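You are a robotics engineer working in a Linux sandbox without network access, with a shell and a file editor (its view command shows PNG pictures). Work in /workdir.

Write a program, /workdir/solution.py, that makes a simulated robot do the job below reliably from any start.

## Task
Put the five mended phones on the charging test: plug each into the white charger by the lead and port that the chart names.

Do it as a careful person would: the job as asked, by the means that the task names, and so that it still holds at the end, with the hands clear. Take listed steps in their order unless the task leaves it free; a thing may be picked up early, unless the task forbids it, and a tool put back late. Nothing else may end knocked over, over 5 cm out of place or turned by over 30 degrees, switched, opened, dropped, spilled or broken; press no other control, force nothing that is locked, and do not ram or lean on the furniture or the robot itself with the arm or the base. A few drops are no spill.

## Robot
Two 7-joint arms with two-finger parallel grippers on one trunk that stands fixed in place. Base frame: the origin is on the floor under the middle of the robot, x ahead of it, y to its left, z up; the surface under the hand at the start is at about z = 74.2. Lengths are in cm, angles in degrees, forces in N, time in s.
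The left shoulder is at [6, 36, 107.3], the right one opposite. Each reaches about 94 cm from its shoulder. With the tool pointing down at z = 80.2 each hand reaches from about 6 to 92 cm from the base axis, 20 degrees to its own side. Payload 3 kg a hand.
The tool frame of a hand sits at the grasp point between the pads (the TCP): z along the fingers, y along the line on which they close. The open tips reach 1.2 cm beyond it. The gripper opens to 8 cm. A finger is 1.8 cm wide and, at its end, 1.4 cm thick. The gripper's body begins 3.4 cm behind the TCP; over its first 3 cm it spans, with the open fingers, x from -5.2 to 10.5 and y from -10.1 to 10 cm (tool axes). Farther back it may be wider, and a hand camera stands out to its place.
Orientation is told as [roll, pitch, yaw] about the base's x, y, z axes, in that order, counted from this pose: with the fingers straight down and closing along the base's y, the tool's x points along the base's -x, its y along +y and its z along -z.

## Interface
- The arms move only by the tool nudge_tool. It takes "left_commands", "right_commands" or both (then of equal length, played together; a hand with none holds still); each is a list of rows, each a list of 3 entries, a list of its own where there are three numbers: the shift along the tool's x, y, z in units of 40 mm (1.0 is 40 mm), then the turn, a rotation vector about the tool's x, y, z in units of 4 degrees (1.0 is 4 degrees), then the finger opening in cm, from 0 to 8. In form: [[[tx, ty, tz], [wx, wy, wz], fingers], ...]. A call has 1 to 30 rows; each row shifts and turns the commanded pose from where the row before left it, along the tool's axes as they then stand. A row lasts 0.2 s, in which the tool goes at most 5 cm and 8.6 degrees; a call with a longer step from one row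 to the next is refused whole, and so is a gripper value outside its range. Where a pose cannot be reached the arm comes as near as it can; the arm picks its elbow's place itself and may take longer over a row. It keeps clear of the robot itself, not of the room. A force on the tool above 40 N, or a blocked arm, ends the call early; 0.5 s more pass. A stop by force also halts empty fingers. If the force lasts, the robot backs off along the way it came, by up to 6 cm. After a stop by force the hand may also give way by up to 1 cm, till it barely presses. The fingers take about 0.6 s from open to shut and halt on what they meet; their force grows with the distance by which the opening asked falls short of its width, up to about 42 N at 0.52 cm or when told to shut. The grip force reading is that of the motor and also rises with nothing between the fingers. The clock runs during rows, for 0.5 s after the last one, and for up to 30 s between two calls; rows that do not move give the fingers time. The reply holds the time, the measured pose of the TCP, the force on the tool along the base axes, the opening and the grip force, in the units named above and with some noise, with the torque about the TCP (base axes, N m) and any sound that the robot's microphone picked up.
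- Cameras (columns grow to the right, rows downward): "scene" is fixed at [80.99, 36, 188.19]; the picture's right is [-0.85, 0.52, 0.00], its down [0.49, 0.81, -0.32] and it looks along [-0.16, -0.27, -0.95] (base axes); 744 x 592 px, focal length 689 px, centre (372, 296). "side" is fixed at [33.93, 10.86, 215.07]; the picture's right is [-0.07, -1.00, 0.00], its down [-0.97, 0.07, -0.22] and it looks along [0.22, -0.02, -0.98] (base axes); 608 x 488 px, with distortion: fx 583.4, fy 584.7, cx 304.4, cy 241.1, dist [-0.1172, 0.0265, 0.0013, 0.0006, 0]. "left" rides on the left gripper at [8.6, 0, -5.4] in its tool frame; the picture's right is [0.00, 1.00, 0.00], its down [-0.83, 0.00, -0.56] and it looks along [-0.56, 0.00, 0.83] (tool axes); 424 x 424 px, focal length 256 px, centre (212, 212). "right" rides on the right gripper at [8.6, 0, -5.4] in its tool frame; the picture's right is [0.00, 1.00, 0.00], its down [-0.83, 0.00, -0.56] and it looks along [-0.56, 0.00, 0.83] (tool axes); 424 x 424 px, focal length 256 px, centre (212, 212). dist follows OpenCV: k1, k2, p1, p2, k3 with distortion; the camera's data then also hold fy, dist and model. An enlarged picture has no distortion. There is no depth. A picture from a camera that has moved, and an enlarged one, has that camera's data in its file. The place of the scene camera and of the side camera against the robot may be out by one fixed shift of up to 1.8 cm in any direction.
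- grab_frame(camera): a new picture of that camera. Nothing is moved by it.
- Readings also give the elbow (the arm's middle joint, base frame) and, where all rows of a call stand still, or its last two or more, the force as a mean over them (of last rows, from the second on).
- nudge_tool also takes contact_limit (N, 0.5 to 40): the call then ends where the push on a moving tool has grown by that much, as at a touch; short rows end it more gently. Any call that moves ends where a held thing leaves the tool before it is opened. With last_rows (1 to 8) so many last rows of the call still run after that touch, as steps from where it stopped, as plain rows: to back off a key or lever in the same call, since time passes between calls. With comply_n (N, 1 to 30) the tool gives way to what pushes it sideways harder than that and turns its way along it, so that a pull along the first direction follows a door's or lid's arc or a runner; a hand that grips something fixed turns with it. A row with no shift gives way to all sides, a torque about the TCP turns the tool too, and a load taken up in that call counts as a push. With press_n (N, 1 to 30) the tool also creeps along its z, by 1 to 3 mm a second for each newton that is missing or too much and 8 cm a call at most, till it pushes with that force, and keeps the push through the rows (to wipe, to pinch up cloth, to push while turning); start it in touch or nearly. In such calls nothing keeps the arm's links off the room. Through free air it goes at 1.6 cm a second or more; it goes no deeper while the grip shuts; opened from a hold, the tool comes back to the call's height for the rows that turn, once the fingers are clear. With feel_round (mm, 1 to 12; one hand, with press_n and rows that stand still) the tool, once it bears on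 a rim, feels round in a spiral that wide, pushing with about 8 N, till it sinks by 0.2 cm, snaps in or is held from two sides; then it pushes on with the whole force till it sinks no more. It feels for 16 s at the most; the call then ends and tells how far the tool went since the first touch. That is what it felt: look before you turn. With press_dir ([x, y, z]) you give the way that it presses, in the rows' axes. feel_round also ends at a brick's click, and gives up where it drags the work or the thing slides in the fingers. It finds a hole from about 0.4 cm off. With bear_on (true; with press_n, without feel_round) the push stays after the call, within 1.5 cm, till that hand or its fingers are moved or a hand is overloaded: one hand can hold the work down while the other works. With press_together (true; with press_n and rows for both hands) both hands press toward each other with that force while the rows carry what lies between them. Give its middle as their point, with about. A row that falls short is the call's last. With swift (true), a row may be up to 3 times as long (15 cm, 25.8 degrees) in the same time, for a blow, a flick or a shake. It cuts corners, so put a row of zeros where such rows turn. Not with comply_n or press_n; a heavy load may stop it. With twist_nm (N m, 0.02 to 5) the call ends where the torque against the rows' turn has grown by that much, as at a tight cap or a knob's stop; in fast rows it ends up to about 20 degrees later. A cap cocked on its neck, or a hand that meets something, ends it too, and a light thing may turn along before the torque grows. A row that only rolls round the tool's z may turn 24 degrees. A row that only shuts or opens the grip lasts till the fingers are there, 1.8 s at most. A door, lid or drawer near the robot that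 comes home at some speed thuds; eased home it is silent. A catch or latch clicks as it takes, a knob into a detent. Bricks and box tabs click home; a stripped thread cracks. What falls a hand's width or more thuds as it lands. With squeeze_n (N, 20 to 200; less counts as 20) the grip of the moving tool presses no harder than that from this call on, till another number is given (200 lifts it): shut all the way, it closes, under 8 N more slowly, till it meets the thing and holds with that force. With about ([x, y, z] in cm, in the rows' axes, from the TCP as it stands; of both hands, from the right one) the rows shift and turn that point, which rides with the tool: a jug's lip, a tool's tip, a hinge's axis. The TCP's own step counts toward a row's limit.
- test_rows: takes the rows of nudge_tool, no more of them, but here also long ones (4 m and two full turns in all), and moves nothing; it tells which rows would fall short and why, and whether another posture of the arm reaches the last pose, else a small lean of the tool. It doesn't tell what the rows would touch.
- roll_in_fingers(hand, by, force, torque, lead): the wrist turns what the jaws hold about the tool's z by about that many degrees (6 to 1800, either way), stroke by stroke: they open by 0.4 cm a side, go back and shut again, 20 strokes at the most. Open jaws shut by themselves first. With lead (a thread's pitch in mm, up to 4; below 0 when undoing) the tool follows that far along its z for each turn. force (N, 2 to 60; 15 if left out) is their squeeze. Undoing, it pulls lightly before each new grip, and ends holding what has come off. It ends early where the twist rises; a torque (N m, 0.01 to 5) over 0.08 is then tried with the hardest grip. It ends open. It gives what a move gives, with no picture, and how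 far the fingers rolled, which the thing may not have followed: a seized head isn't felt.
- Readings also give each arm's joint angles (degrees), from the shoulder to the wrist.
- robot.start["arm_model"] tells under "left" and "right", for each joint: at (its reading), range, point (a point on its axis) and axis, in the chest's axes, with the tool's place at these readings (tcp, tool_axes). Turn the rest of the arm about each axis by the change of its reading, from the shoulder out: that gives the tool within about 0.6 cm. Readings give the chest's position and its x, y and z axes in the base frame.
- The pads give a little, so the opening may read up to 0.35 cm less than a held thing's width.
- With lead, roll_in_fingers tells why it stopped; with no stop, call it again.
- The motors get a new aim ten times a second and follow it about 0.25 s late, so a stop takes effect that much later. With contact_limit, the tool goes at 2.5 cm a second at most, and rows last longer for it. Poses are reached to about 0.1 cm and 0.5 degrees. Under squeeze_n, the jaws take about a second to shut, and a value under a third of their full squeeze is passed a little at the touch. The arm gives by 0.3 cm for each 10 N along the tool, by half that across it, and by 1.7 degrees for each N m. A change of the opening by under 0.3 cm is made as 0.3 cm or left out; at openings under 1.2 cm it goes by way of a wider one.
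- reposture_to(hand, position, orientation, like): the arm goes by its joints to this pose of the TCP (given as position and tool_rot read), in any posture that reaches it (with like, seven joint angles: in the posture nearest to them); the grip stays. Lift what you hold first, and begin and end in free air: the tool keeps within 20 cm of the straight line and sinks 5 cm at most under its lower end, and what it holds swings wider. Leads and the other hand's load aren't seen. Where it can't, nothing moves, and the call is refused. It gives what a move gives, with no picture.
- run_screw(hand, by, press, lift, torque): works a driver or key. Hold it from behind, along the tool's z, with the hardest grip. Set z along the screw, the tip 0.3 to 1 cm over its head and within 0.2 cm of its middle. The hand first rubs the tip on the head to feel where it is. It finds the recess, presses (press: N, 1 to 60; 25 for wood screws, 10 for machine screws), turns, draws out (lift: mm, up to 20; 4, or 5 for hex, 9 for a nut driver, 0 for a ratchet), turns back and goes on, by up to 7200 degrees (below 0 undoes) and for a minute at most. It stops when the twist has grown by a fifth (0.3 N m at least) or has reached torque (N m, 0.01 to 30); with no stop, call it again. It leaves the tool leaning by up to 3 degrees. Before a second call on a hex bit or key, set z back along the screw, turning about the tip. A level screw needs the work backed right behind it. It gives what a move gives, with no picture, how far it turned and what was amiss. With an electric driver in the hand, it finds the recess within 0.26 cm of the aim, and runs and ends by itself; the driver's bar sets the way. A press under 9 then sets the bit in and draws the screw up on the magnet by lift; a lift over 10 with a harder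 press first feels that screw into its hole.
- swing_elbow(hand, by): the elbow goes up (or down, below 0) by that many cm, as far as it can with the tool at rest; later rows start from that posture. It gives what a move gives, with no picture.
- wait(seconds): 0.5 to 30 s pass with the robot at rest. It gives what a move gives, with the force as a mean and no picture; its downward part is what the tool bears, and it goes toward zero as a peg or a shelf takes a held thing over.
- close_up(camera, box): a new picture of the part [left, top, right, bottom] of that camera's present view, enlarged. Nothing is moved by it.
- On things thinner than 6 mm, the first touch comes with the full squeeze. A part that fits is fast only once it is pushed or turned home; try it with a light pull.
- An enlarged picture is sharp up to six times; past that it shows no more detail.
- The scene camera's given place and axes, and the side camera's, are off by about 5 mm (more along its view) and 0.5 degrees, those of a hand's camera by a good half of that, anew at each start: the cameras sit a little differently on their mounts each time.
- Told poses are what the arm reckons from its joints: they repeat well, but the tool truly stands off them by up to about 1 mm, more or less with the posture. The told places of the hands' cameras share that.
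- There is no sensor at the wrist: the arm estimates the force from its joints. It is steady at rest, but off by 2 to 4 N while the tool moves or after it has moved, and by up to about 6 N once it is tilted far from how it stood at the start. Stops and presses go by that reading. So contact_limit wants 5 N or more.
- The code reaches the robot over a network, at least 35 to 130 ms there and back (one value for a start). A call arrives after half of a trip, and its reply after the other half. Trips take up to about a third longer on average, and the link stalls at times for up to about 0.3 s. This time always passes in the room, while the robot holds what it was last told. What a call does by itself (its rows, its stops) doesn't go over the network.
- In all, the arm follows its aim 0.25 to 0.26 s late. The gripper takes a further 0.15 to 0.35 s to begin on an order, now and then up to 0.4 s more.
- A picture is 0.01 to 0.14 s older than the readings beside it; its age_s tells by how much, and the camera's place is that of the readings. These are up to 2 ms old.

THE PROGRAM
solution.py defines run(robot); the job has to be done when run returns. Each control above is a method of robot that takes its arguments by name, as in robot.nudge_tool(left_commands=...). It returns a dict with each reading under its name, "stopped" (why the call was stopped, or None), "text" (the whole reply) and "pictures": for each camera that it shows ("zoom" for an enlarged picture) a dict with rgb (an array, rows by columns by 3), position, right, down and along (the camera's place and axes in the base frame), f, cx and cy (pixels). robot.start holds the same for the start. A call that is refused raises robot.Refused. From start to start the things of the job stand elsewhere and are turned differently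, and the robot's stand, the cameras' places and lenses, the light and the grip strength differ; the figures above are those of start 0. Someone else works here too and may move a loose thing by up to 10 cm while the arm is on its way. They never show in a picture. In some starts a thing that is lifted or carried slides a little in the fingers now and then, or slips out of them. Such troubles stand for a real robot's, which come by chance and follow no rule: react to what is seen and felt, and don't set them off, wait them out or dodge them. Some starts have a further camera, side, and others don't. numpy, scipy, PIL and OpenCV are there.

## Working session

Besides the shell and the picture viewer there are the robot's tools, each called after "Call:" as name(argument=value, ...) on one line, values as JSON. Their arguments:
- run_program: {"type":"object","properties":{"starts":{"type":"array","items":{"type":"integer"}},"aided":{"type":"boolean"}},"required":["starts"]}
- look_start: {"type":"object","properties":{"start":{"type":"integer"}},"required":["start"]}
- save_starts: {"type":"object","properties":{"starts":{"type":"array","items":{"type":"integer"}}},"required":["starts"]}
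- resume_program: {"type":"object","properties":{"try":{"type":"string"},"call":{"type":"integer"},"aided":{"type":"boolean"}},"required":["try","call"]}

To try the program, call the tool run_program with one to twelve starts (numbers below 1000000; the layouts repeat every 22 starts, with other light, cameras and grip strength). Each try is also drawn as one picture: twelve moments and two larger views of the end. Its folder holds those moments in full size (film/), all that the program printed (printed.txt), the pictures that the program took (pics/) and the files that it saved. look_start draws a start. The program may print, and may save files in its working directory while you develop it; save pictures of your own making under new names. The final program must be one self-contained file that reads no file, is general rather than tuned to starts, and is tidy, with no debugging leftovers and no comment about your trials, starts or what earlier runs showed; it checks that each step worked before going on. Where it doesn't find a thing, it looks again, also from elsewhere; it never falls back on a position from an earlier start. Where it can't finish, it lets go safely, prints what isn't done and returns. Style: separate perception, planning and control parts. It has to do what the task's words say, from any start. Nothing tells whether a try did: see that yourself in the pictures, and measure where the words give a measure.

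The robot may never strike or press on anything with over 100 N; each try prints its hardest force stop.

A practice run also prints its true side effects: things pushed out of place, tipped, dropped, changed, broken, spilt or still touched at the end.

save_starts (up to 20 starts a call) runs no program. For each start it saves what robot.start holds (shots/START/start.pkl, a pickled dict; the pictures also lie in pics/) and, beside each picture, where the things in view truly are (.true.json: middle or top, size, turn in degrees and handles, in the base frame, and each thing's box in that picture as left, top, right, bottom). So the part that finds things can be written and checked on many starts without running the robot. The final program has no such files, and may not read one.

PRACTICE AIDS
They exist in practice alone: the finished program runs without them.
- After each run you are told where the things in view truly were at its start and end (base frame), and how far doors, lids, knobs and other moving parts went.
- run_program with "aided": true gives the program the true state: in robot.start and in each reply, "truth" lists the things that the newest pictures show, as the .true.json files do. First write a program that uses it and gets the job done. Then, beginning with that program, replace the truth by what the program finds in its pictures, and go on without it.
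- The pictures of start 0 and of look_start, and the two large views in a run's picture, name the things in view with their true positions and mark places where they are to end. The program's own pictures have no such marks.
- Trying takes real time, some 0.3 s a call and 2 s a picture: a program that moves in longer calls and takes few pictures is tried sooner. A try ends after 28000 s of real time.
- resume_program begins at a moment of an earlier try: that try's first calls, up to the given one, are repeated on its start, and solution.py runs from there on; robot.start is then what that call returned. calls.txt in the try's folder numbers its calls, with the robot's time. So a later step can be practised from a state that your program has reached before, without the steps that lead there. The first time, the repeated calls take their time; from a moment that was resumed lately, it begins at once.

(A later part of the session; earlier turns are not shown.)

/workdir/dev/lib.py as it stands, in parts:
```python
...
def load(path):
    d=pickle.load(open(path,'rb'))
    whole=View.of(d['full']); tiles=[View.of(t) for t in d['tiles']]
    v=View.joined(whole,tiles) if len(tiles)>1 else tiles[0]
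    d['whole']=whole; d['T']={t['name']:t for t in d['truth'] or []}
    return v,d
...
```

Call:
run_program(starts=[0,25,27,34,23,39], aided=true)

```text
start 0: the program ran to its end; ended at 436 s after 276 calls; force stops 0; side effects: none; picture: runs/019_start0/film.png
truly, at the start (base frame, cm): green lead middle [62.8, 32.6, 74.4]; large green plug middle [57.3, 23.7, 74.6], turned 160.0 degrees; oval green plug middle [61.4, 22.2, 74.5], turned 160.0 degrees; red lead middle [52.2, 26.8, 74.3]; large red plug middle [47.1, 17.6, 74.4], turned 164.0 degrees; small red plug middle [51.4, 16.4, 74.3], turned 163.0 degrees; yellow lead middle [63.4, -1.0, 74.4]; large yellow plug middle [60.8, 9.1, 74.6], turned 2.0 degrees; oval yellow plug middle [65.2, 9.2, 74.5], turned 2.0 degrees; white lead middle [59.3, -20.2, 74.4]; large white plug middle [56.7, -10.0, 74.6], turned 1.0 degrees; small white plug middle [61.1, -10.0, 74.5], turned 1.0 degrees; blue lead middle [56.1, -15.0, 74.5]; large blue plug middle [55.2, -4.7, 74.6], turned -7.0 degrees; oval blue plug middle [59.6, -5.1, 74.5], turned -7.0 degrees; mended phone middle [82.5, -6.2, 80.0], turned -90.0 degrees
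truly, at the end (base frame, cm): green lead middle [58.5, 13.0, 75.0]; large green plug middle [69.8, 12.6, 76.4], turned -90.0 degrees; oval green plug middle [66.5, 18.8, 74.5], turned -73.0 degrees; red lead middle [55.7, 7.5, 74.7]; large red plug middle [69.8, 5.4, 76.4], turned -90.0 degrees; small red plug middle [53.4, 5.8, 74.4], turned 171.0 degrees; yellow lead middle [56.6, 14.2, 75.0]; large yellow plug middle [69.7, 16.2, 76.3], turned -90.0 degrees; oval yellow plug middle [58.8, 2.3, 74.7], turned -145.0 degrees; white lead middle [59.3, -20.2, 74.4]; large white plug middle [56.7, -10.0, 74.6], turned 1.0 degrees; small white plug middle [61.1, -10.0, 74.5], turned 1.0 degrees; blue lead middle [56.1, -15.0, 74.5]; large blue plug middle [55.2, -4.7, 74.6], turned -7.0 degrees; oval blue plug middle [59.6, -5.2, 74.5], turned -6.0 degrees
Trying again: a move was stopped: stopped in row 12 (left hand): the arm was blocked; the commanded pose is now the measured one
Trying again: a move was stopped: stopped in row 13 (left hand): the arm was blocked; the commanded pose is now the measured one
Trying again: a move was stopped: stopped in row 13 (left hand): the arm was blocked; the commanded pose is now the measured one
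Trying again: a move was stopped: stopped in row 12 (left hand): the arm was blocked; the commanded pose is now the measured one
Trying again: a move was stopped: stopped in row 12 (left hand): the arm was blocked (forearm on something outside); the commanded pose is now the measured one
Trying again: a move was stopped: stopped in row 12 (left hand): the arm was blocked; the commanded pose is now the measured one
Trying again: a move was stopped: stopped in row 13 (left hand): the arm was blocked; the commanded pose is now the measured one
Trying again: a move was stopped: stopped in row 12 (left hand): the arm was blocked (forearm on something outside); the commanded pose is now the measured one
Trying again: a move was stopped: stopped in row 13 (left hand): the arm was blocked; the commanded pose is now the measured one
Stopped: dev abort
The hand did not get to its rest: a move was stopped: stopped in row 2 (left hand): the arm was blocked; the commanded pose is now the measured one
Not done: the large plug of the lead for phone 4 from the left.
Not done: the large plug of the lead for phone 5 from the left.
Not done: the small plug of the lead for phone 1 from the left.
Not done: the small plug of the lead for phone 2 from the left.
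Not done: the small plug of the lead for phone 3 from the left.
Not done: the small plug of the lead for phone 4 from the left.
Not done: the small plug of the lead for phone 5 from the left.

start 25: the program ran to its end; ended at 662 s after 475 calls; force stops 0; side effects: none; picture: runs/019_start25/film.png
truly, at the start (base frame, cm): green lead middle [66.4, 29.1, 74.4]; large green plug middle [60.3, 20.6, 74.6], turned 157.0 degrees; oval green plug middle [64.3, 18.9, 74.5], turned 157.0 degrees; red lead middle [36.1, 12.8, 74.2]; large red plug middle [37.7, 2.5, 74.4], turned -159.0 degrees; small red plug middle [41.8, 4.1, 74.3], turned -159.0 degrees; yellow lead middle [51.6, 4.3, 74.4]; large yellow plug middle [52.8, 14.7, 74.6], turned -19.0 degrees; oval yellow plug middle [56.9, 13.3, 74.5], turned -19.0 degrees; white lead middle [37.4, -20.8, 74.2]; large white plug middle [42.0, -11.5, 74.4], turned -39.0 degrees; small white plug middle [45.4, -14.3, 74.5], turned -38.0 degrees; blue lead middle [57.8, -17.7, 74.4]; large blue plug middle [53.5, -8.1, 74.6], turned 12.0 degrees; oval blue plug middle [57.8, -7.2, 74.5], turned 12.0 degrees; mended phone middle [72.5, 14.2, 80.0], turned -90.0 degrees
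truly, at the end (base frame, cm): green lead middle [46.9, 5.1, 74.8]; large green plug middle [59.8, 2.6, 76.4], turned -90.0 degrees; oval green plug middle [49.7, 16.8, 74.5], turned -35.0 degrees; red lead middle [49.8, -1.5, 74.9]; large red plug middle [59.7, -4.6, 76.4], turned -90.0 degrees; small red plug middle [44.4, -10.2, 74.6], turned 141.0 degrees; yellow lead middle [50.1, 4.3, 74.8]; large yellow plug middle [59.7, 6.2, 76.4], turned -90.0 degrees; oval yellow plug middle [55.0, 13.0, 74.5], turned -23.0 degrees; white lead middle [46.8, -7.7, 74.8]; large white plug middle [59.7, -8.2, 76.4], turned -90.0 degrees; small white plug middle [50.3, -16.7, 74.6], turned -123.0 degrees; blue lead middle [38.5, 6.7, 75.0]; large blue plug middle [41.4, 13.7, 74.7], turned -43.0 degrees; oval blue plug middle [39.9, 17.7, 74.3], turned 5.0 degrees; mended phone middle [72.5, 14.2, 80.0], turned -90.0 degrees
Trying again: the lead is not where it was seen
Trying again: a move was stopped: stopped in row 2 (left hand): the arm was blocked (forearm on something outside); the commanded pose is now the measured one
Trying again: a move was stopped: stopped in row 3 (left hand): the arm was blocked (forearm on something outside); the commanded pose is now the measured one
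Trying again: a move was stopped: stopped in row 3 (left hand): the arm was blocked (forearm on something outside); the commanded pose is now the measured one
Trying again: a move was stopped: stopped in row 3 (left hand): the arm was blocked (forearm on something outside); the commanded pose is now the measured one
Trying again: a move was stopped: stopped in row 3 (left hand): the arm was blocked (forearm on something outside); the commanded pose is now the measured one
Trying again: a move was stopped: stopped in row 3 (left hand): the arm was blocked (forearm on something outside); the commanded pose is now the measured one
Trying again: the lead is not where it was seen
Trying again: the plug sits badly in the fingers
Stopped: dev abort
The hand did not get to its rest: a move was stopped: stopped in row 4 (left hand): the arm was blocked (forearm on something outside); the commanded pose is now the measured one
Not done: the large plug of the lead for phone 5 from the left.
Not done: the small plug of the lead for phone 1 from the left.
Not done: the small plug of the lead for phone 2 from the left.
Not done: the small plug of the lead for phone 3 from the left.
Not done: the small plug of the lead for phone 4 from the left.
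Not done: the small plug of the lead for phone 5 from the left.

start 27: the program ran to its end; ended at 1362 s after 772 calls; force stops 0; side effects: none; picture: runs/019_start27/film.png
truly, at the start (base frame, cm): green lead middle [71.4, 36.0, 74.4]; large green plug middle [74.8, 26.1, 74.6], turned -148.0 degrees; oval green plug middle [78.7, 28.4, 74.5], turned -147.0 degrees; red lead middle [63.1, 37.3, 74.4]; large red plug middle [61.5, 26.6, 74.6], turned 175.0 degrees; small red plug middle [65.3, 27.6, 74.5], turned -177.0 degrees; yellow lead middle [62.4, 10.0, 74.4]; large yellow plug middle [66.0, 19.8, 74.6], turned -32.0 degrees; oval yellow plug middle [69.7, 17.4, 74.5], turned -32.0 degrees; white lead middle [65.4, -5.4, 74.4]; large white plug middle [63.8, 4.6, 74.6], turned 1.0 degrees; small white plug middle [68.0, 4.8, 74.5], turned 3.0 degrees; blue lead middle [71.6, -16.0, 74.4]; large blue plug middle [68.5, -6.0, 74.6], turned 5.0 degrees; oval blue plug middle [72.9, -5.7, 74.5], turned 5.0 degrees; main board middle [67.5, -34.3, 75.6], turned -90.0 degrees
truly, at the end (base frame, cm): green lead middle [63.5, 13.0, 74.8]; large green plug middle [74.7, 12.6, 76.4], turned -89.0 degrees; oval green plug middle [70.6, 21.2, 74.6], turned -57.0 degrees; red lead middle [62.7, 11.1, 74.8]; large red plug middle [74.8, 5.4, 76.4], turned -90.0 degrees; small red plug middle [68.4, 22.1, 74.5], turned -53.0 degrees; yellow lead middle [64.4, 14.1, 74.6]; large yellow plug middle [73.7, 16.5, 74.7], turned -92.0 degrees; oval yellow plug middle [73.5, 18.6, 74.6], turned -53.0 degrees; white lead middle [68.2, 0.9, 77.4]; large white plug middle [74.7, 1.8, 76.4], turned -91.0 degrees; small white plug middle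 [80.4, 1.4, 80.1], turned 90.0 degrees; blue lead middle [68.8, -0.3, 76.4]; large blue plug middle [74.8, 9.0, 76.4], turned -90.0 degrees; oval blue plug middle [80.4, -6.2, 80.0], turned -90.0 degrees
Trying again: something lies under the fingers
Trying again: a move was stopped: stopped in row 6 (left hand): the force on the tool changed by as much as was asked; the commanded pose now lies on the row's line, as far along as the tool got
Trying again: the plug sits badly in the fingers
Trying again: something lies under the fingers
Trying again: something lies under the fingers
Trying again: something lies under the fingers
Trying again: something lies under the fingers
Trying again: something lies under the fingers
Trying again: something lies under the fingers
Stopped: dev abort
Not done: the small plug of the lead for phone 1 from the left.
Not done: the small plug of the lead for phone 2 from the left.
Not done: the small plug of the lead for phone 3 from the left.

start 34: the program ran to its end; ended at 546 s after 349 calls; force stops 0; side effects: pressed on wallx- with the arm or base; picture: runs/019_start34/film.png
truly, at the start (base frame, cm): green lead middle [68.6, 28.9, 74.4]; large green plug middle [67.8, 18.5, 74.6], turned -172.0 degrees; oval green plug middle [72.2, 19.1, 74.5], turned -172.0 degrees; red lead middle [43.3, 12.2, 74.2]; large red plug middle [41.6, 1.8, 74.4], turned -177.0 degrees; small red plug middle [46.0, 2.1, 74.3], turned -177.0 degrees; yellow lead middle [57.4, 2.9, 74.4]; large yellow plug middle [58.0, 13.4, 74.6], turned -16.0 degrees; oval yellow plug middle [62.3, 12.1, 74.5], turned -16.0 degrees; white lead middle [60.1, -30.3, 74.4]; large white plug middle [53.7, -22.0, 74.6], turned 26.0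 degrees; small white plug middle [57.7, -20.2, 74.5], turned 26.0 degrees; blue lead middle [67.9, -27.9, 74.4]; large blue plug middle [64.2, -18.1, 74.6], turned 8.0 degrees; oval blue plug middle [68.6, -17.5, 74.5], turned 8.0 degrees; mended phone middle [77.5, 14.2, 80.0], turned -90.0 degrees
truly, at the end (base frame, cm): green lead middle [53.1, 8.1, 75.0]; large green plug middle [64.7, 2.6, 76.4], turned -90.0 degrees; oval green plug middle [57.6, 20.7, 74.6], turned -29.0 degrees; red lead middle [51.3, 2.3, 78.2]; large red plug middle [64.7, -4.6, 76.4], turned 90.0 degrees; small red plug middle [48.8, 7.5, 74.6], turned 19.0 degrees; yellow lead middle [54.8, 9.1, 74.8]; large yellow plug middle [64.8, 6.2, 76.4], turned -90.0 degrees; oval yellow plug middle [64.1, 9.9, 74.5], turned -78.0 degrees; white lead middle [53.1, -9.0, 74.9]; large white plug middle [64.7, -8.2, 76.5], turned -90.0 degrees; small white plug middle [60.6, -15.6, 74.5], turned -109.0 degrees; blue lead middle [67.9, -27.9, 74.4]; large blue plug middle [64.2, -18.1, 74.6], turned 8.0 degrees; oval blue plug middle [68.6, -17.5, 74.5], turned 8.0 degrees
Trying again: a move was stopped: stopped in row 7 (left hand): the arm was blocked (forearm on something outside); the commanded pose is now the measured one
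Trying again: a move was stopped: stopped in row 7 (left hand): the arm was blocked (forearm on something outside); the commanded pose is now the measured one
Trying again: a move was stopped: stopped in row 8 (left hand): the arm was blocked (forearm on something outside); the commanded pose is now the measured one
Trying again: a move was stopped: stopped in row 7 (left hand): the arm was blocked (forearm on something outside); the commanded pose is now the measured one
Trying again: a move was stopped: stopped in row 7 (left hand): the arm was blocked (forearm on something outside); the commanded pose is now the measured one
Trying again: a move was stopped: stopped in row 7 (left hand): the arm was blocked (forearm on something outside); the commanded pose is now the measured one
Trying again: a move was stopped: stopped in row 7 (left hand): the arm was blocked (forearm on something outside); the commanded pose is now the measured one
Trying again: a move was stopped: stopped in row 7 (left hand): the arm was blocked (forearm on something outside); the commanded pose is now the measured one
Trying again: a move was stopped: stopped in row 7 (left hand): the arm was blocked (forearm on something outside); the commanded pose is now the measured one
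Stopped: dev abort
The hand did not get to its rest: a move was stopped: stopped in row 2 (left hand): the arm was blocked (forearm on something outside); the commanded pose is now the measured one
Not done: the large plug of the lead for phone 5 from the left.
Not done: the small plug of the lead for phone 1 from the left.
Not done: the small plug of the lead for phone 2 from the left.
Not done: the small plug of the lead for phone 3 from the left.
Not done: the small plug of the lead for phone 4 from the left.
Not done: the small plug of the lead for phone 5 from the left.

start 23: the program ran to its end; ended at 247 s after 127 calls; force stops 0; side effects: none; picture: runs/019_start23/film.png
truly, at the start (base frame, cm): green lead middle [79.9, 29.8, 74.4]; large green plug middle [78.0, 19.5, 74.6], turned -178.0 degrees; oval green plug middle [82.4, 19.6, 74.5], turned -178.0 degrees; red lead middle [66.5, 28.6, 74.4]; large red plug middle [62.8, 18.7, 74.6], turned 172.0 degrees; small red plug middle [67.2, 18.2, 74.5], turned 172.0 degrees; yellow lead middle [57.4, -3.5, 74.3]; large yellow plug middle [58.5, 7.0, 74.5], turned -18.0 degrees; oval yellow plug middle [62.7, 5.6, 74.5], turned -18.0 degrees; white lead middle [55.1, -16.8, 74.3]; large white plug middle [51.1, -7.2, 74.4], turned 10.0 degrees; small white plug middle [55.5, -6.5, 74.4], turned 11.0 degrees; blue lead middle [70.9, -19.0, 74.4]; large blue plug middle [68.2, -8.9, 74.6], turned 3.0 degrees; oval blue plug middle [72.6, -8.7, 74.5], turned 3.0 degrees; main board middle [67.5, -44.3, 75.6], turned -90.0 degrees
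truly, at the end (base frame, cm): green lead middle [79.9, 29.8, 74.4]; large green plug middle [78.0, 19.5, 74.6], turned -178.0 degrees; oval green plug middle [82.4, 19.6, 74.5], turned -178.0 degrees; red lead middle [63.8, 2.1, 75.1]; large red plug middle [74.7, -4.6, 76.5], turned -90.0 degrees; small red plug middle [69.5, 14.6, 74.6], turned -40.0 degrees; yellow lead middle [65.2, 3.2, 75.1]; large yellow plug middle [74.8, 6.2, 76.4], turned -90.0 degrees; oval yellow plug middle [68.9, 11.8, 74.5], turned -11.0 degrees; white lead middle [65.1, -11.4, 75.0]; large white plug middle [74.7, -8.2, 76.5], turned -90.0 degrees; small white plug middle [61.1, -1.9, 74.5], turned 20.0 degrees; blue lead middle [70.9, -19.0, 74.4]; large blue plug middle [68.2, -8.9, 74.6], turned 3.0 degrees; oval blue plug middle [72.6, -8.7, 74.5], turned 3.0 degrees
Trying again: a move was stopped: stopped in row 15 (left hand): the arm was blocked (forearm on something outside); the commanded pose is now the measured one
Trying again: a move was stopped: stopped in row 3 (left hand): the arm was blocked (forearm on something outside); the commanded pose is now the measured one
Trying again: a move was stopped: stopped in row 2 (left hand): the arm was blocked (forearm on something outside); the commanded pose is now the measured one
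Trying again: a move was stopped: stopped in row 2 (left hand): the arm was blocked (forearm on something outside); the commanded pose is now the measured one
Trying again: a move was stopped: stopped in row 2 (left hand): the arm was blocked (forearm on something outside); the commanded pose is now the measured one
Trying again: a move was stopped: stopped in row 2 (left hand): the arm was blocked (forearm on something outside); the commanded pose is now the measured one
Trying again: a move was stopped: stopped in row 3 (left hand): the arm was blocked (forearm on something outside); the commanded pose is now the measured one
Trying again: a move was stopped: stopped in row 2 (left hand): the arm was blocked; the commanded pose is now the measured one
Trying again: a move was stopped: stopped in row 3 (left hand): the arm was blocked; the commanded pose is now the measured one
Stopped: dev abort
The hand did not get to its rest: a move was stopped: stopped in row 2 (left hand): the arm was blocked; the commanded pose is now the measured one
Not done: the large plug of the lead for phone 1 from the left.
Not done: the large plug of the lead for phone 5 from the left.
Not done: the small plug of the lead for phone 1 from the left.
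Not done: the small plug of the lead for phone 2 from the left.
Not done: the small plug of the lead for phone 3 from the left.
Not done: the small plug of the lead for phone 4 from the left.
Not done: the small plug of the lead for phone 5 from the left.

start 39: the program ran to its end; ended at 944 s after 752 calls; force stops 1, the hardest at 40 N; side effects: ct green lead a on the floor; ct green lead b on the floor; ct white lead is still touched; picture: runs/019_start39/film.png
truly, at the start (base frame, cm): green lead middle [66.0, 38.5, 74.5]; large green plug middle [68.4, 28.3, 74.6], turned -154.0 degrees; oval green plug middle [72.3, 30.2, 74.5], turned -154.0 degrees; red lead middle [63.4, 37.7, 74.6]; large red plug middle [57.0, 29.3, 74.4], turned 155.0 degrees; small red plug middle [61.0, 27.6, 74.6], turned 153.0 degrees; yellow lead middle [68.6, 4.4, 74.4]; large yellow plug middle [64.5, 14.1, 74.6], turned 11.0 degrees; oval yellow plug middle [68.9, 14.9, 74.5], turned 11.0 degrees; white lead middle [64.1, -14.5, 74.5]; large white plug middle [63.4, -3.8, 74.6], turned -8.0 degrees; small white plug middle [67.5, -4.9, 74.6], turned -8.0 degrees; blue lead middle [66.4, -8.3, 74.5]; large blue plug middle [65.4, 2.1, 74.6], turned -7.0 degrees; oval blue plug middle [69.7, 1.5, 74.6], turned -6.0 degrees; main board middle [67.5, -29.3, 75.6], turned -90.0 degrees
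truly, at the end (base frame, cm): green lead middle [34.5, 9.3, 0.5]; large green plug middle [27.3, 10.9, 0.9], turned -35.0 degrees; oval green plug middle [37.4, 18.1, 0.4], turned -171.0 degrees; red lead middle [61.5, 13.8, 74.9]; large red plug middle [74.7, 10.4, 76.4], turned -90.0 degrees; small red plug middle [65.2, 24.3, 74.5], turned -47.0 degrees; yellow lead middle [64.9, 15.7, 74.8]; large yellow plug middle [74.7, 21.2, 76.4], turned -90.0 degrees; oval yellow plug middle [74.1, 15.4, 74.5], turned -62.0 degrees; white lead middle [29.2, 37.7, 128.2]; large white plug middle [28.8, 38.8, 110.8], turned 3.0 degrees; small white plug middle [37.0, 38.5, 136.1], turned -84.0 degrees; blue lead middle [62.8, 11.7, 75.0]; large blue plug middle [74.7, 14.0, 76.4], turned -90.0 degrees; oval blue plug middle [69.5, 3.1, 74.5], turned -119.0 degrees
Trying again: the port does not show
Trying again: the fingers hold 1.09 cm, not 1.6 cm
Trying again: the fingers hold 0.2 cm, not 1.6 cm
Trying again: the hand fell short of a pose
Trying again: the hand fell short of a pose
Trying again: the hand fell short of a pose
Trying again: the hand fell short of a pose
Trying again: the hand fell short of a pose
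Trying again: the hand fell short of a pose
Stopped: dev abort
Not done: the large plug of the lead for phone 1 from the left.
Not done: the small plug of the lead for phone 1 from the left.
Not done: the small plug of the lead for phone 2 from the left.
Not done: the small plug of the lead for phone 3 from the left.
Not done: the small plug of the lead for phone 4 from the left.
Not done: the small plug of the lead for phone 5 from the left.
```

```bash
cd /workdir && cut -c1-260 runs/019_start0/log.txt | head -70
```

```text
[27 21s] ORDERS [75.55, 9.0] 0.22 [-0.0, -0.01, 0.01, 0.02, -0.03] [('green', 0, [5.3, 3.7]), ('red', 1, [5.3, -3.6]), ('yellow', 2, [5.4, 7.3]), ('white', 3, [5.3, -7.2]), ('blue', 4, [5.3, 0.1])] cam [[-0.41, -0.2, -0.5], [0.11, -0.02, 0.1]]
[39 29s] SCENE d001 gL(18,15,-108|0.99) gS(14,14,-109|0.98) rL(28,9,-106|0.99) rS(24,8,-107|0.99) yL(15,-0,92|0.99) yS(10,-0,91|0.95) wL(19,-19,91|1.00) wS(15,-19,91|1.00) bL(20,-14,82|0.96) bS(16,-14,81|0.95) cpu5.8
[39 29s] STEP yellow large right cost 9.42 cord 0.0 at [14.6, -0.17] pitch/turn/head 0.0 0.0 92 goal ([18.5, -4.5], 0)
[42 46s]   aim d002 err [-0.09, -0.05] 0 z 74.6 tilt 90
[45 52s]   touch 0.06
[47 55s]   grip 1.48 42.0
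[64 78s] SCENE d003 gL(18,15,-108|0.99) gS(14,14,-110|0.99) rL(28,9,-106|0.99) rS(24,8,-107|0.99) yL(18,-4,5|0.99) yS(14,-2,50|0.97) wL(19,-19,91|1.00) wS(15,-19,91|1.00) bL(20,-14,83|0.96) bS(16,-14,82|0.96) cpu5.3
[64 78s] STEP red large left cost 15.81 cord 0.0 at [28.11, 9.28] pitch/turn/head -15.0 0.0 -106 goal None
[66 89s]   aim d004 err [-0.21, -0.02] 0 z 74.4 tilt 90
[69 96s]   touch -0.18
[71 99s]   grip 1.48 41.9
[75 112s]   port d005 [70.44, 5.47, 76.41] moved [0.2, 0.05, 0.09] score 1.0
[76 112s]   held d006 [-0.02, -0.0, 0.08] up -2.5 score 0.8799999952316284 true [0.16, -0.07, 0.02] yaw 0.0 tilt 90
[80 118s]    . l {'press_n': 25.0, 'feel_round': 4} [68.69, 5.41, 77.53] [0.1, -14.4, 0.2] F [-4.6, -0.1, -0.8] 1.48 ['the left went: [0.75, -0.04, 0.11]', 'heard: snap', 'stopped in row 5 (left hand): sank; ']
[81 123s]    . l {'press_n': 25.0, 'feel_round': 2} [68.7, 5.41, 77.54] [-0.1, -14.0, 0.0] F [-7.0, -3.9, -0.2] 1.48 ['the left went: [0.01, 0.0, 0.01]']
[81 140s]   seat 0.1 off [-0.1, -0.06, 0.18]
[94 147s] SCENE d007 gL(18,15,-111|0.99) gS(14,14,-109|0.99) rS(22,-3,-100|0.97) yL(18,-4,6|0.70) yS(14,-2,49|0.80) wL(19,-19,91|1.00) wS(15,-19,91|1.00) bL(20,-14,82|0.97) bS(16,-14,82|0.95) cpu4.5
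[94 147s] STEP green large left cost 18.0 cord 0.0 at [17.96, 15.41] pitch/turn/head -15.0 0.0 -111 goal None
[96 158s]   aim d008 err [-0.09, 0.04] -1 z 74.6 tilt 90
[99 164s]   touch 0.04
[101 168s]   grip 1.48 41.9
[105 181s]   port d009 [70.44, 12.65, 76.41] moved [0.25, -0.0, 0.09] score 1.0
[106 181s]   held d010 [-0.12, -0.0, -0.04] up -1.0 score 0.9599999785423279 true [0.07, -0.02, -0.07] yaw 1.0 tilt 90
[110 187s]    . l {'press_n': 25.0, 'feel_round': 4} [68.88, 12.57, 77.59] [0.6, -13.2, 0.1] F [-1.8, 1.5, 2.3] 1.48 ['the left went: [0.74, 0.01, 0.08]', 'heard: snap', 'stopped in row 5 (left hand): sank; ']
[111 192s]    . l {'press_n': 25.0, 'feel_round': 2} [68.9, 12.59, 77.59] [0.4, -12.8, -0.3] F [-7.1, -2.3, -1.9] 1.48 ['the left went: [0.01, 0.02, -0.01]']
[111 209s]   seat 0.02 off [-0.02, -0.05, 0.1]
[124 215s] SCENE d011 gS(9,10,16|0.99) rS(22,-3,-100|0.98) yL(18,-4,6|0.69) yS(14,-2,50|0.80) wL(19,-19,91|1.00) wS(15,-19,91|1.00) bL(20,-14,83|0.96) bS(16,-14,82|0.96) cpu4.0
[124 215s] STEP yellow large left cost 22.19 cord 5.0 at [24.53, -6.36] pitch/turn/head -15.0 0.0 45 goal ([26.0, 15.0], 0)
[126 224s]   aim d012
[129 230s]   touch -0.15
[131 233s]   grip 0.19 41.4
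[148 260s] SCENE d013 gS(9,10,15|0.99) rS(22,-3,-102|0.94) yL(19,14,-23|0.99) yS(17,-4,-65|0.98) !ERR 0.2 12 wL(19,-19,91|1.00) wS(15,-19,91|1.00) bL(20,-14,82|0.96) bS(16,-14,82|0.96) cpu4.1
[148 260s] STEP yellow large left cost 2.11 cord 0.0 at [19.07, 13.96] pitch/turn/head -15.0 0.0 -23 goal None
[150 268s]   aim d014 err [-0.02, -0.08] 0 z 74.6 tilt 90
[153 275s]   touch 0.01
[155 278s]   grip 1.48 42.1
[159 290s]   port d015 [70.45, 16.27, 76.43] moved [0.29, -0.0, 0.11] score 1.0
[160 290s]   held d016 [-0.04, -0.0, -0.1] up -2.5 score 0.8999999761581421 true [0.17, 0.04, -0.22] yaw 0.0 tilt 89
[164 296s]    . l {'press_n': 25.0, 'feel_round': 4} [68.86, 16.22, 77.66] [0.2, -14.0, -0.3] F [-0.7, 0.3, -1.0] 1.44 ['the left went: [0.93, -0.08, 0.06]', 'heard: snap', 'stopped in row 5 (left hand): sank; ']
[165 301s]    . l {'press_n': 25.0, 'feel_round': 2} [68.88, 16.22, 77.63] [0.5, -13.7, -0.7] F [-5.6, -3.2, 0.8] 1.44 ['the left went: [0.01, 0.0, -0.03]']
[165 318s]   seat -0.06 off [0.06, -0.04, 0.06]
[178 324s] SCENE d017 gS(9,10,17|0.99) rS(22,-3,-100|0.93) yS(17,-6,-57|0.98) wL(19,-19,91|1.00) wS(14,-19,90|1.00) bL(20,-14,82|0.96) bS(16,-14,82|0.96) cpu4.3
[178 324s] STEP blue large right cost 18.4 cord 0.0 at [20.42, -13.84] pitch/turn/head -15.0 0.0 82 goal None
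[179 324s]    . l {} [34.76, 35.48, 135.07] [0.0, 2.2, 0.2] F [-0.8, 0.6, 0.2] 0.0 ['the left forearm leant on something, up to 19 N', 'stopped in row 12 (left hand): the arm was blocked; ']
[179 334s] TROUBLE a move was stopped: stopped in row 12 (left hand): the arm was blocked; the commanded pose is now the measured one
[190 337s] SCENE d018 gS(9,10,17|0.99) rS(22,-3,-99|0.95) yS(17,-6,-57|0.97) wL(19,-19,90|1.00) wS(15,-19,91|1.00) bL(20,-14,82|0.96) bS(16,-14,82|0.96) cpu4.3
[190 337s] STEP blue large right cost 33.4 cord 0.0 at [20.44, -13.95] pitch/turn/head -15.0 0.0 82 goal None
[191 337s]    . l {} [33.52, 37.19, 136.36] [-0.3, 1.0, 0.0] F [-0.4, 0.8, -1.8] 0.0 ['the left forearm leant on something, up to 14 N', 'stopped in row 13 (left hand): the arm was blocked; ']
[191 347s] TROUBLE a move was stopped: stopped in row 13 (left hand): the arm was blocked; the commanded pose is now the measured one
[202 350s] SCENE d019 gS(9,10,17|0.99) rS(22,-3,-99|0.96) yS(17,-6,-56|0.97) wL(19,-19,90|1.00) wS(15,-19,90|1.00) bL(20,-14,83|0.96) bS(16,-14,82|0.96) cpu4.2
[202 350s] STEP blue large right cost 36.25 cord 6.0 at [21.61, -21.97] pitch/turn/head -15.0 0.0 79 goal ([33.0, -10.5], 0)
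[203 350s]    . l {} [34.29, 36.17, 135.46] [-0.3, 1.8, 0.3] F [-1.5, -0.2, 0.1] 0.0 ['the left forearm leant on something, up to 30 N', 'stopped in row 13 (left hand): the arm was blocked; ']
[203 359s] TROUBLE a move was stopped: stopped in row 13 (left hand): the arm was blocked; the commanded pose is now the measured one
[214 363s] SCENE d020 gS(9,10,17|0.99) rS(22,-3,-98|0.94) yS(17,-6,-58|0.98) wL(19,-19,90|1.00) wS(15,-19,90|1.00) bL(20,-14,82|0.96) bS(16,-14,82|0.96) cpu4.1
[214 363s] STEP blue large right cost 39.98 cord 8.0 at [21.95, -23.99] pitch/turn/head -15.0 0.0 80 goal ([35.0, -10.5], 0)
[215 363s]    . l {} [35.17, 34.85, 134.45] [-0.2, 2.4, 0.0] F [-1.9, 0.7, -0.9] 0.0 ['the left forearm leant on something, up to 23 N', 'stopped in row 12 (left hand): the arm was blocked; ']
[215 372s] TROUBLE a move was stopped: stopped in row 12 (left hand): the arm was blocked; the commanded pose is now the measured one
[216 372s]    . l {} [56.04, 9.03, 111.06] [0.2, 22.0, 0.1] F [-2.6, 2.2, 0.2] 0.0 ['the left forearm leant on something, up to 17 N']
[226 375s] SCENE d021 gS(9,10,17|0.99) rS(22,-3,-99|0.95) yS(17,-6,-57|0.98) wL(19,-19,91|1.00) wS(15,-19,90|1.00) bL(20,-14,82|0.96) bS(16,-14,82|0.96) cpu3.9
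[226 375s] STEP blue large right cost 43.59 cord 10.0 at [22.29, -25.95] pitch/turn/head 0.0 0.0 81 goal ([36.7, -10.5], 0)
[227 375s]    . l {} [35.92, 34.05, 133.56] [-0.2, 3.3, 0.3] F [-1.2, 0.3, -0.9] 0.0 ['the left forearm leant on something, up to 32 N', 'stopped in row 12 (left hand): the arm was blocked (forearm on something outside); ']
[227 384s] TROUBLE a move was stopped: stopped in row 12 (left hand): the arm was blocked (forearm on something outside); the commanded pose is now the measured one
[228 384s]    . l {} [56.02, 8.95, 111.17] [0.2, 22.0, 0.1] F [-1.1, 0.0, -1.1] 0.0 ['the left forearm leant on something, up to 18 N']
[238 387s] SCENE d022 gS(9,10,17|0.99) rS(22,-3,-99|0.94) yS(17,-6,-57|0.97) wL(19,-19,90|1.00) wS(15,-19,90|1.00) bL(20,-14,82|0.96) bS(16,-14,82|0.95) cpu4.0
[238 387s] STEP white large right cost 47.45 cord 12.0 at [18.49, -33.48] pitch/turn/head 0.0 0.0 97 goal ([32.7, 16.5], 0)
[239 387s]    . l {} [36.1, 33.36, 133.28] [0.0, 3.1, 0.0] F [-1.2, 0.3, 0.4] 0.0 ['the left forearm leant on something, up to 61 N', 'hardest press of base, trunk or arm so far: 61 N', 'stopped in row 12 (left hand): the arm was blocked; ']
[239 396s] TROUBLE a move was stopped: stopped in row 12 (left hand): the arm was blocked; the commanded pose is now the measured one
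[240 396s]    . l {} [56.0, 9.02, 111.15] [-0.1, 22.0, 0.2] F [-2.5, -0.1, -0.7] 0.0 ['the left forearm leant on something, up to 50 N', 'hardest press of base, trunk or arm so far: 61 N']
[250 400s] SCENE d023 gS(9,10,17|0.99) rS(22,-3,-98|0.95) yS(17,-6,-56|0.97) wL(19,-19,91|1.00) wS(15,-19,91|1.00) bL(20,-14,82|0.96) bS(16,-14,82|0.96) cpu3.8
[250 400s] STEP blue large right cost 47.68 cord 12.0 at [22.44, -27.92] pitch/turn/head 0.0 0.0 92 goal ([38.7, -10.5], 0)
```

View /workdir/runs/019_start0/film.png

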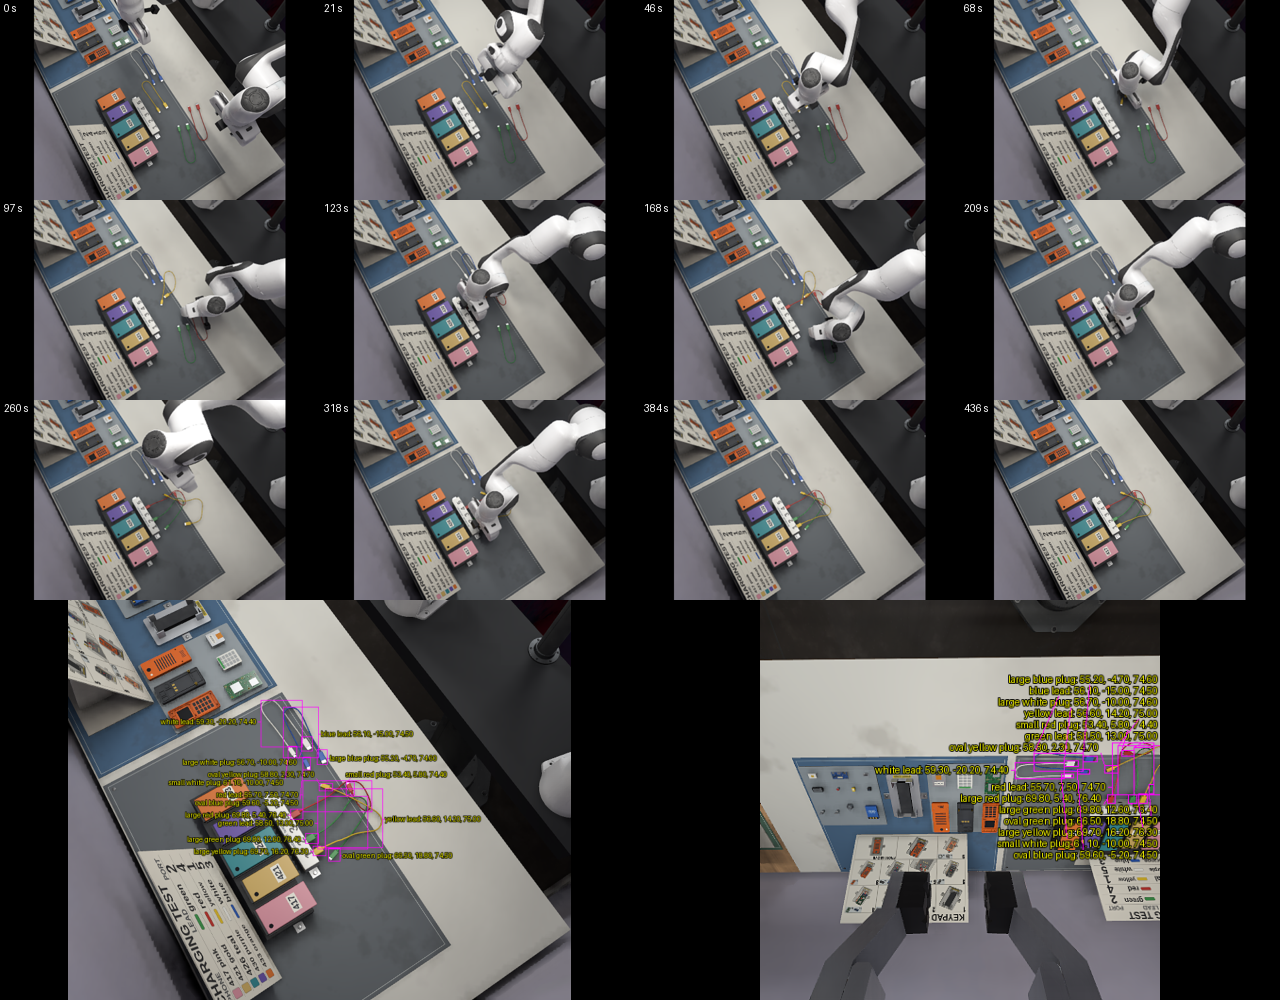

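```bash
cd /workdir && ls runs/019_start0 | head -60 | tr '\n' ' '; echo; sed -n 176,182p runs/019_start0/calls.txt | cut -c1-200; for s in 25 34 23; do echo == $s; grep -n "leant" runs/019_start$s/log.txt | head -4 | cut -c1-250; done
```

```text
calls.txt d001_scene.pkl d002_aim.pkl d003_scene.pkl d004_aim.pkl d005_port.pkl d006_held.pkl d007_scene.pkl d008_aim.pkl d009_port.pkl d010_held.pkl d011_scene.pkl d012_aim.pkl d013_scene.pkl d014_aim.pkl d015_port.pkl d016_held.pkl d017_scene.pkl d018_scene.pkl d019_scene.pkl d020_scene.pkl d021_scene.pkl d022_scene.pkl d023_scene.pkl d024_scene.pkl d025_scene.pkl film film.png log.txt pics printed.txt solution.py 
176 325.3 s close_up
177 325.4 s close_up
178 325.5 s close_up
179 334.0 s nudge_tool
180 337.2 s nudge_tool
181 337.3 s grab_frame
182 337.5 s close_up
== 25
77:[306 517s]    . l {} [44.45, 17.17, 112.74] [0.6, 20.6, 0.0] F [-0.2, -2.1, 2.4] 0.23 ['the left forearm leant on something, up to 99 N', 'hardest press of base, trunk or arm so far: 35 N', 'stopped in row 2 (left hand): the arm was blocked (forea
82:[329 531s]    . l {} [44.15, 17.48, 113.08] [0.4, 20.0, -0.6] F [0.7, -1.2, 0.8] 0.21 ['the left forearm leant on something, up to 143 N', 'hardest press of base, trunk or arm so far: 51 N', 'stopped in row 3 (left hand): the arm was blocked (fore
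87:[352 545s]    . l {} [43.98, 18.17, 113.96] [0.5, 19.5, -0.1] F [-1.0, -2.4, 0.9] 0.21 ['the left forearm leant on something, up to 112 N', 'hardest press of base, trunk or arm so far: 51 N', 'stopped in row 3 (left hand): the arm was blocked (for
92:[375 560s]    . l {} [43.75, 18.33, 114.34] [0.5, 18.8, 0.0] F [-0.5, -3.3, 2.5] 0.19 ['the left forearm leant on something, up to 90 N', 'hardest press of base, trunk or arm so far: 51 N', 'stopped in row 3 (left hand): the arm was blocked (forea
== 34
34:[145 241s]    . l {} [43.67, 14.81, 121.82] [0.1, 13.0, 0.1] F [-0.3, -0.2, 0.0] 0.0 ['the left forearm leant on something, up to 105 N', 'hardest press of base, trunk or arm so far: 35 N', 'stopped in row 7 (left hand): the arm was blocked (forea
36:[146 249s]    . l {} [51.18, -0.85, 111.25] [0.1, 21.8, 0.0] F [0.8, 0.5, -1.1] 0.0 ['the left forearm leant on something, up to 10 N', 'hardest press of base, trunk or arm so far: 35 N']
81:[211 363s]    . l {} [42.97, 15.72, 122.37] [0.1, 12.5, -0.5] F [1.2, 0.7, 0.2] 0.0 ['the left forearm leant on something, up to 63 N', 'hardest press of base, trunk or arm so far: 42 N', 'stopped in row 7 (left hand): the arm was blocked (forearm
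86:[223 373s]    . l {} [42.59, 16.69, 122.87] [0.2, 12.0, 0.1] F [0.6, -0.3, 0.3] 0.0 ['the left forearm leant on something, up to 62 N', 'hardest press of base, trunk or arm so far: 42 N', 'stopped in row 8 (left hand): the arm was blocked (forearm
== 23
32:[118 228s]    . l {} [50.88, 19.04, 114.24] [-0.1, -5.2, 0.0] F [0.5, 0.1, -1.5] 2.18 ['the left forearm leant on something, up to 74 N', 'stopped in row 15 (left hand): the arm was blocked (forearm on something outside); ']
33:[119 232s]    . l {} [49.25, 19.83, 115.4] [0.8, -4.9, -0.7] F [0.2, -1.4, -0.5] 2.18 ['the left forearm leant on something, up to 108 N', 'hardest press of base, trunk or arm so far: 98 N', 'stopped in row 3 (left hand): the arm was blocked (fore
34:[120 234s]    . l {} [48.24, 20.79, 116.53] [1.0, -4.6, -1.0] F [0.7, -2.0, -0.5] 2.18 ['the left forearm leant on something, up to 38 N', 'hardest press of base, trunk or arm so far: 98 N', 'stopped in row 2 (left hand): the arm was blocked (fore
35:[121 236s]    . l {} [47.69, 21.35, 117.2] [1.1, -4.3, -1.1] F [0.1, -1.1, -0.6] 2.18 ['the left forearm leant on something, up to 48 N', 'hardest press of base, trunk or arm so far: 98 N', 'stopped in row 2 (left hand): the arm was blocked (forea
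```

```bash
cd /workdir && python - <<'E'
import pickle
d=pickle.load(open('shots/0/start.pkl','rb'))
m=d['arm_model']
for h in m:
    print(h)
    for k,v in m[h].items(): print('  ',k,v)
print([k for k in d])
E
```

```text
left
   at [-0.99, -14.23, 4.77, 142.19, 1.48, 52.03, 2.7]
   range [[-164.0, 164.0], [-99.0, 99.0], [-164.0, 164.0], [6.0, 174.0], [-164.0, 164.0], [-33.0, 179.0], [-209.0, 119.0]]
   point [[6.0, 36.0, 0.0], [6.0, 36.0, 0.0], [-1.76, 35.87, 30.63], [6.22, 35.32, 32.65], [41.5, 33.42, 15.51], [41.5, 33.42, 15.51], [50.29, 33.01, 4.81]]
   axis [[0.0, 0.0, -1.0], [-0.0172, 0.9999, 0.0], [0.2457, 0.0042, -0.9693], [0.0635, 0.9978, 0.0204], [-0.7872, 0.0375, 0.6156], [0.0476, 0.9989, 0.0001], [0.0005, -0.0001, 1.0]]
   slides [False, False, False, False, False, False, False]
   tcp [50.28, 33.01, -5.19]
   tool_axes [[-1.0, 0.0004, 0.0005], [0.0004, 1.0, 0.0001], [-0.0005, 0.0001, -1.0]]
right
   at [14.96, 5.85, 5.25, 110.26, -0.59, 63.92, 20.45]
   range [[-164.0, 164.0], [-99.0, 99.0], [-164.0, 164.0], [6.0, 174.0], [-164.0, 164.0], [-33.0, 179.0], [-209.0, 119.0]]
   point [[6.0, -36.0, 0.0], [6.0, -36.0, 0.0], [9.11, -35.17, 31.44], [16.81, -32.33, 30.6], [52.56, -19.09, 21.13], [52.56, -19.09, 21.13], [60.8, -16.02, 10.43]]
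   axis [[0.0, 0.0, 1.0], [-0.2582, 0.9661, 0.0], [0.0984, 0.0263, 0.9948], [-0.3451, 0.9385, 0.0093], [0.8416, 0.3138, -0.4395], [-0.3493, 0.937, 0.0001], [0.0, 0.0001, -1.0]]
   slides [False, False, False, False, False, False, False]
   tcp [60.8, -16.02, 0.43]
   tool_axes [[-1.0, 0.0, 0.0], [0.0, 1.0, 0.0001], [0.0, 0.0001, -1.0]]
['stopped', 'text', 't', 'left_position', 'left_tool_rot', 'left_force', 'left_moment', 'left_opening', 'left_grip_force', 'left_joint angles', 'left_elbow', 'right_position', 'right_tool_rot', 'right_force', 'right_moment', 'right_opening', 'right_grip_force', 'right_joint angles', 'right_elbow', 'chest position', 'chest axes', 'pictures', 'arm_model']
```

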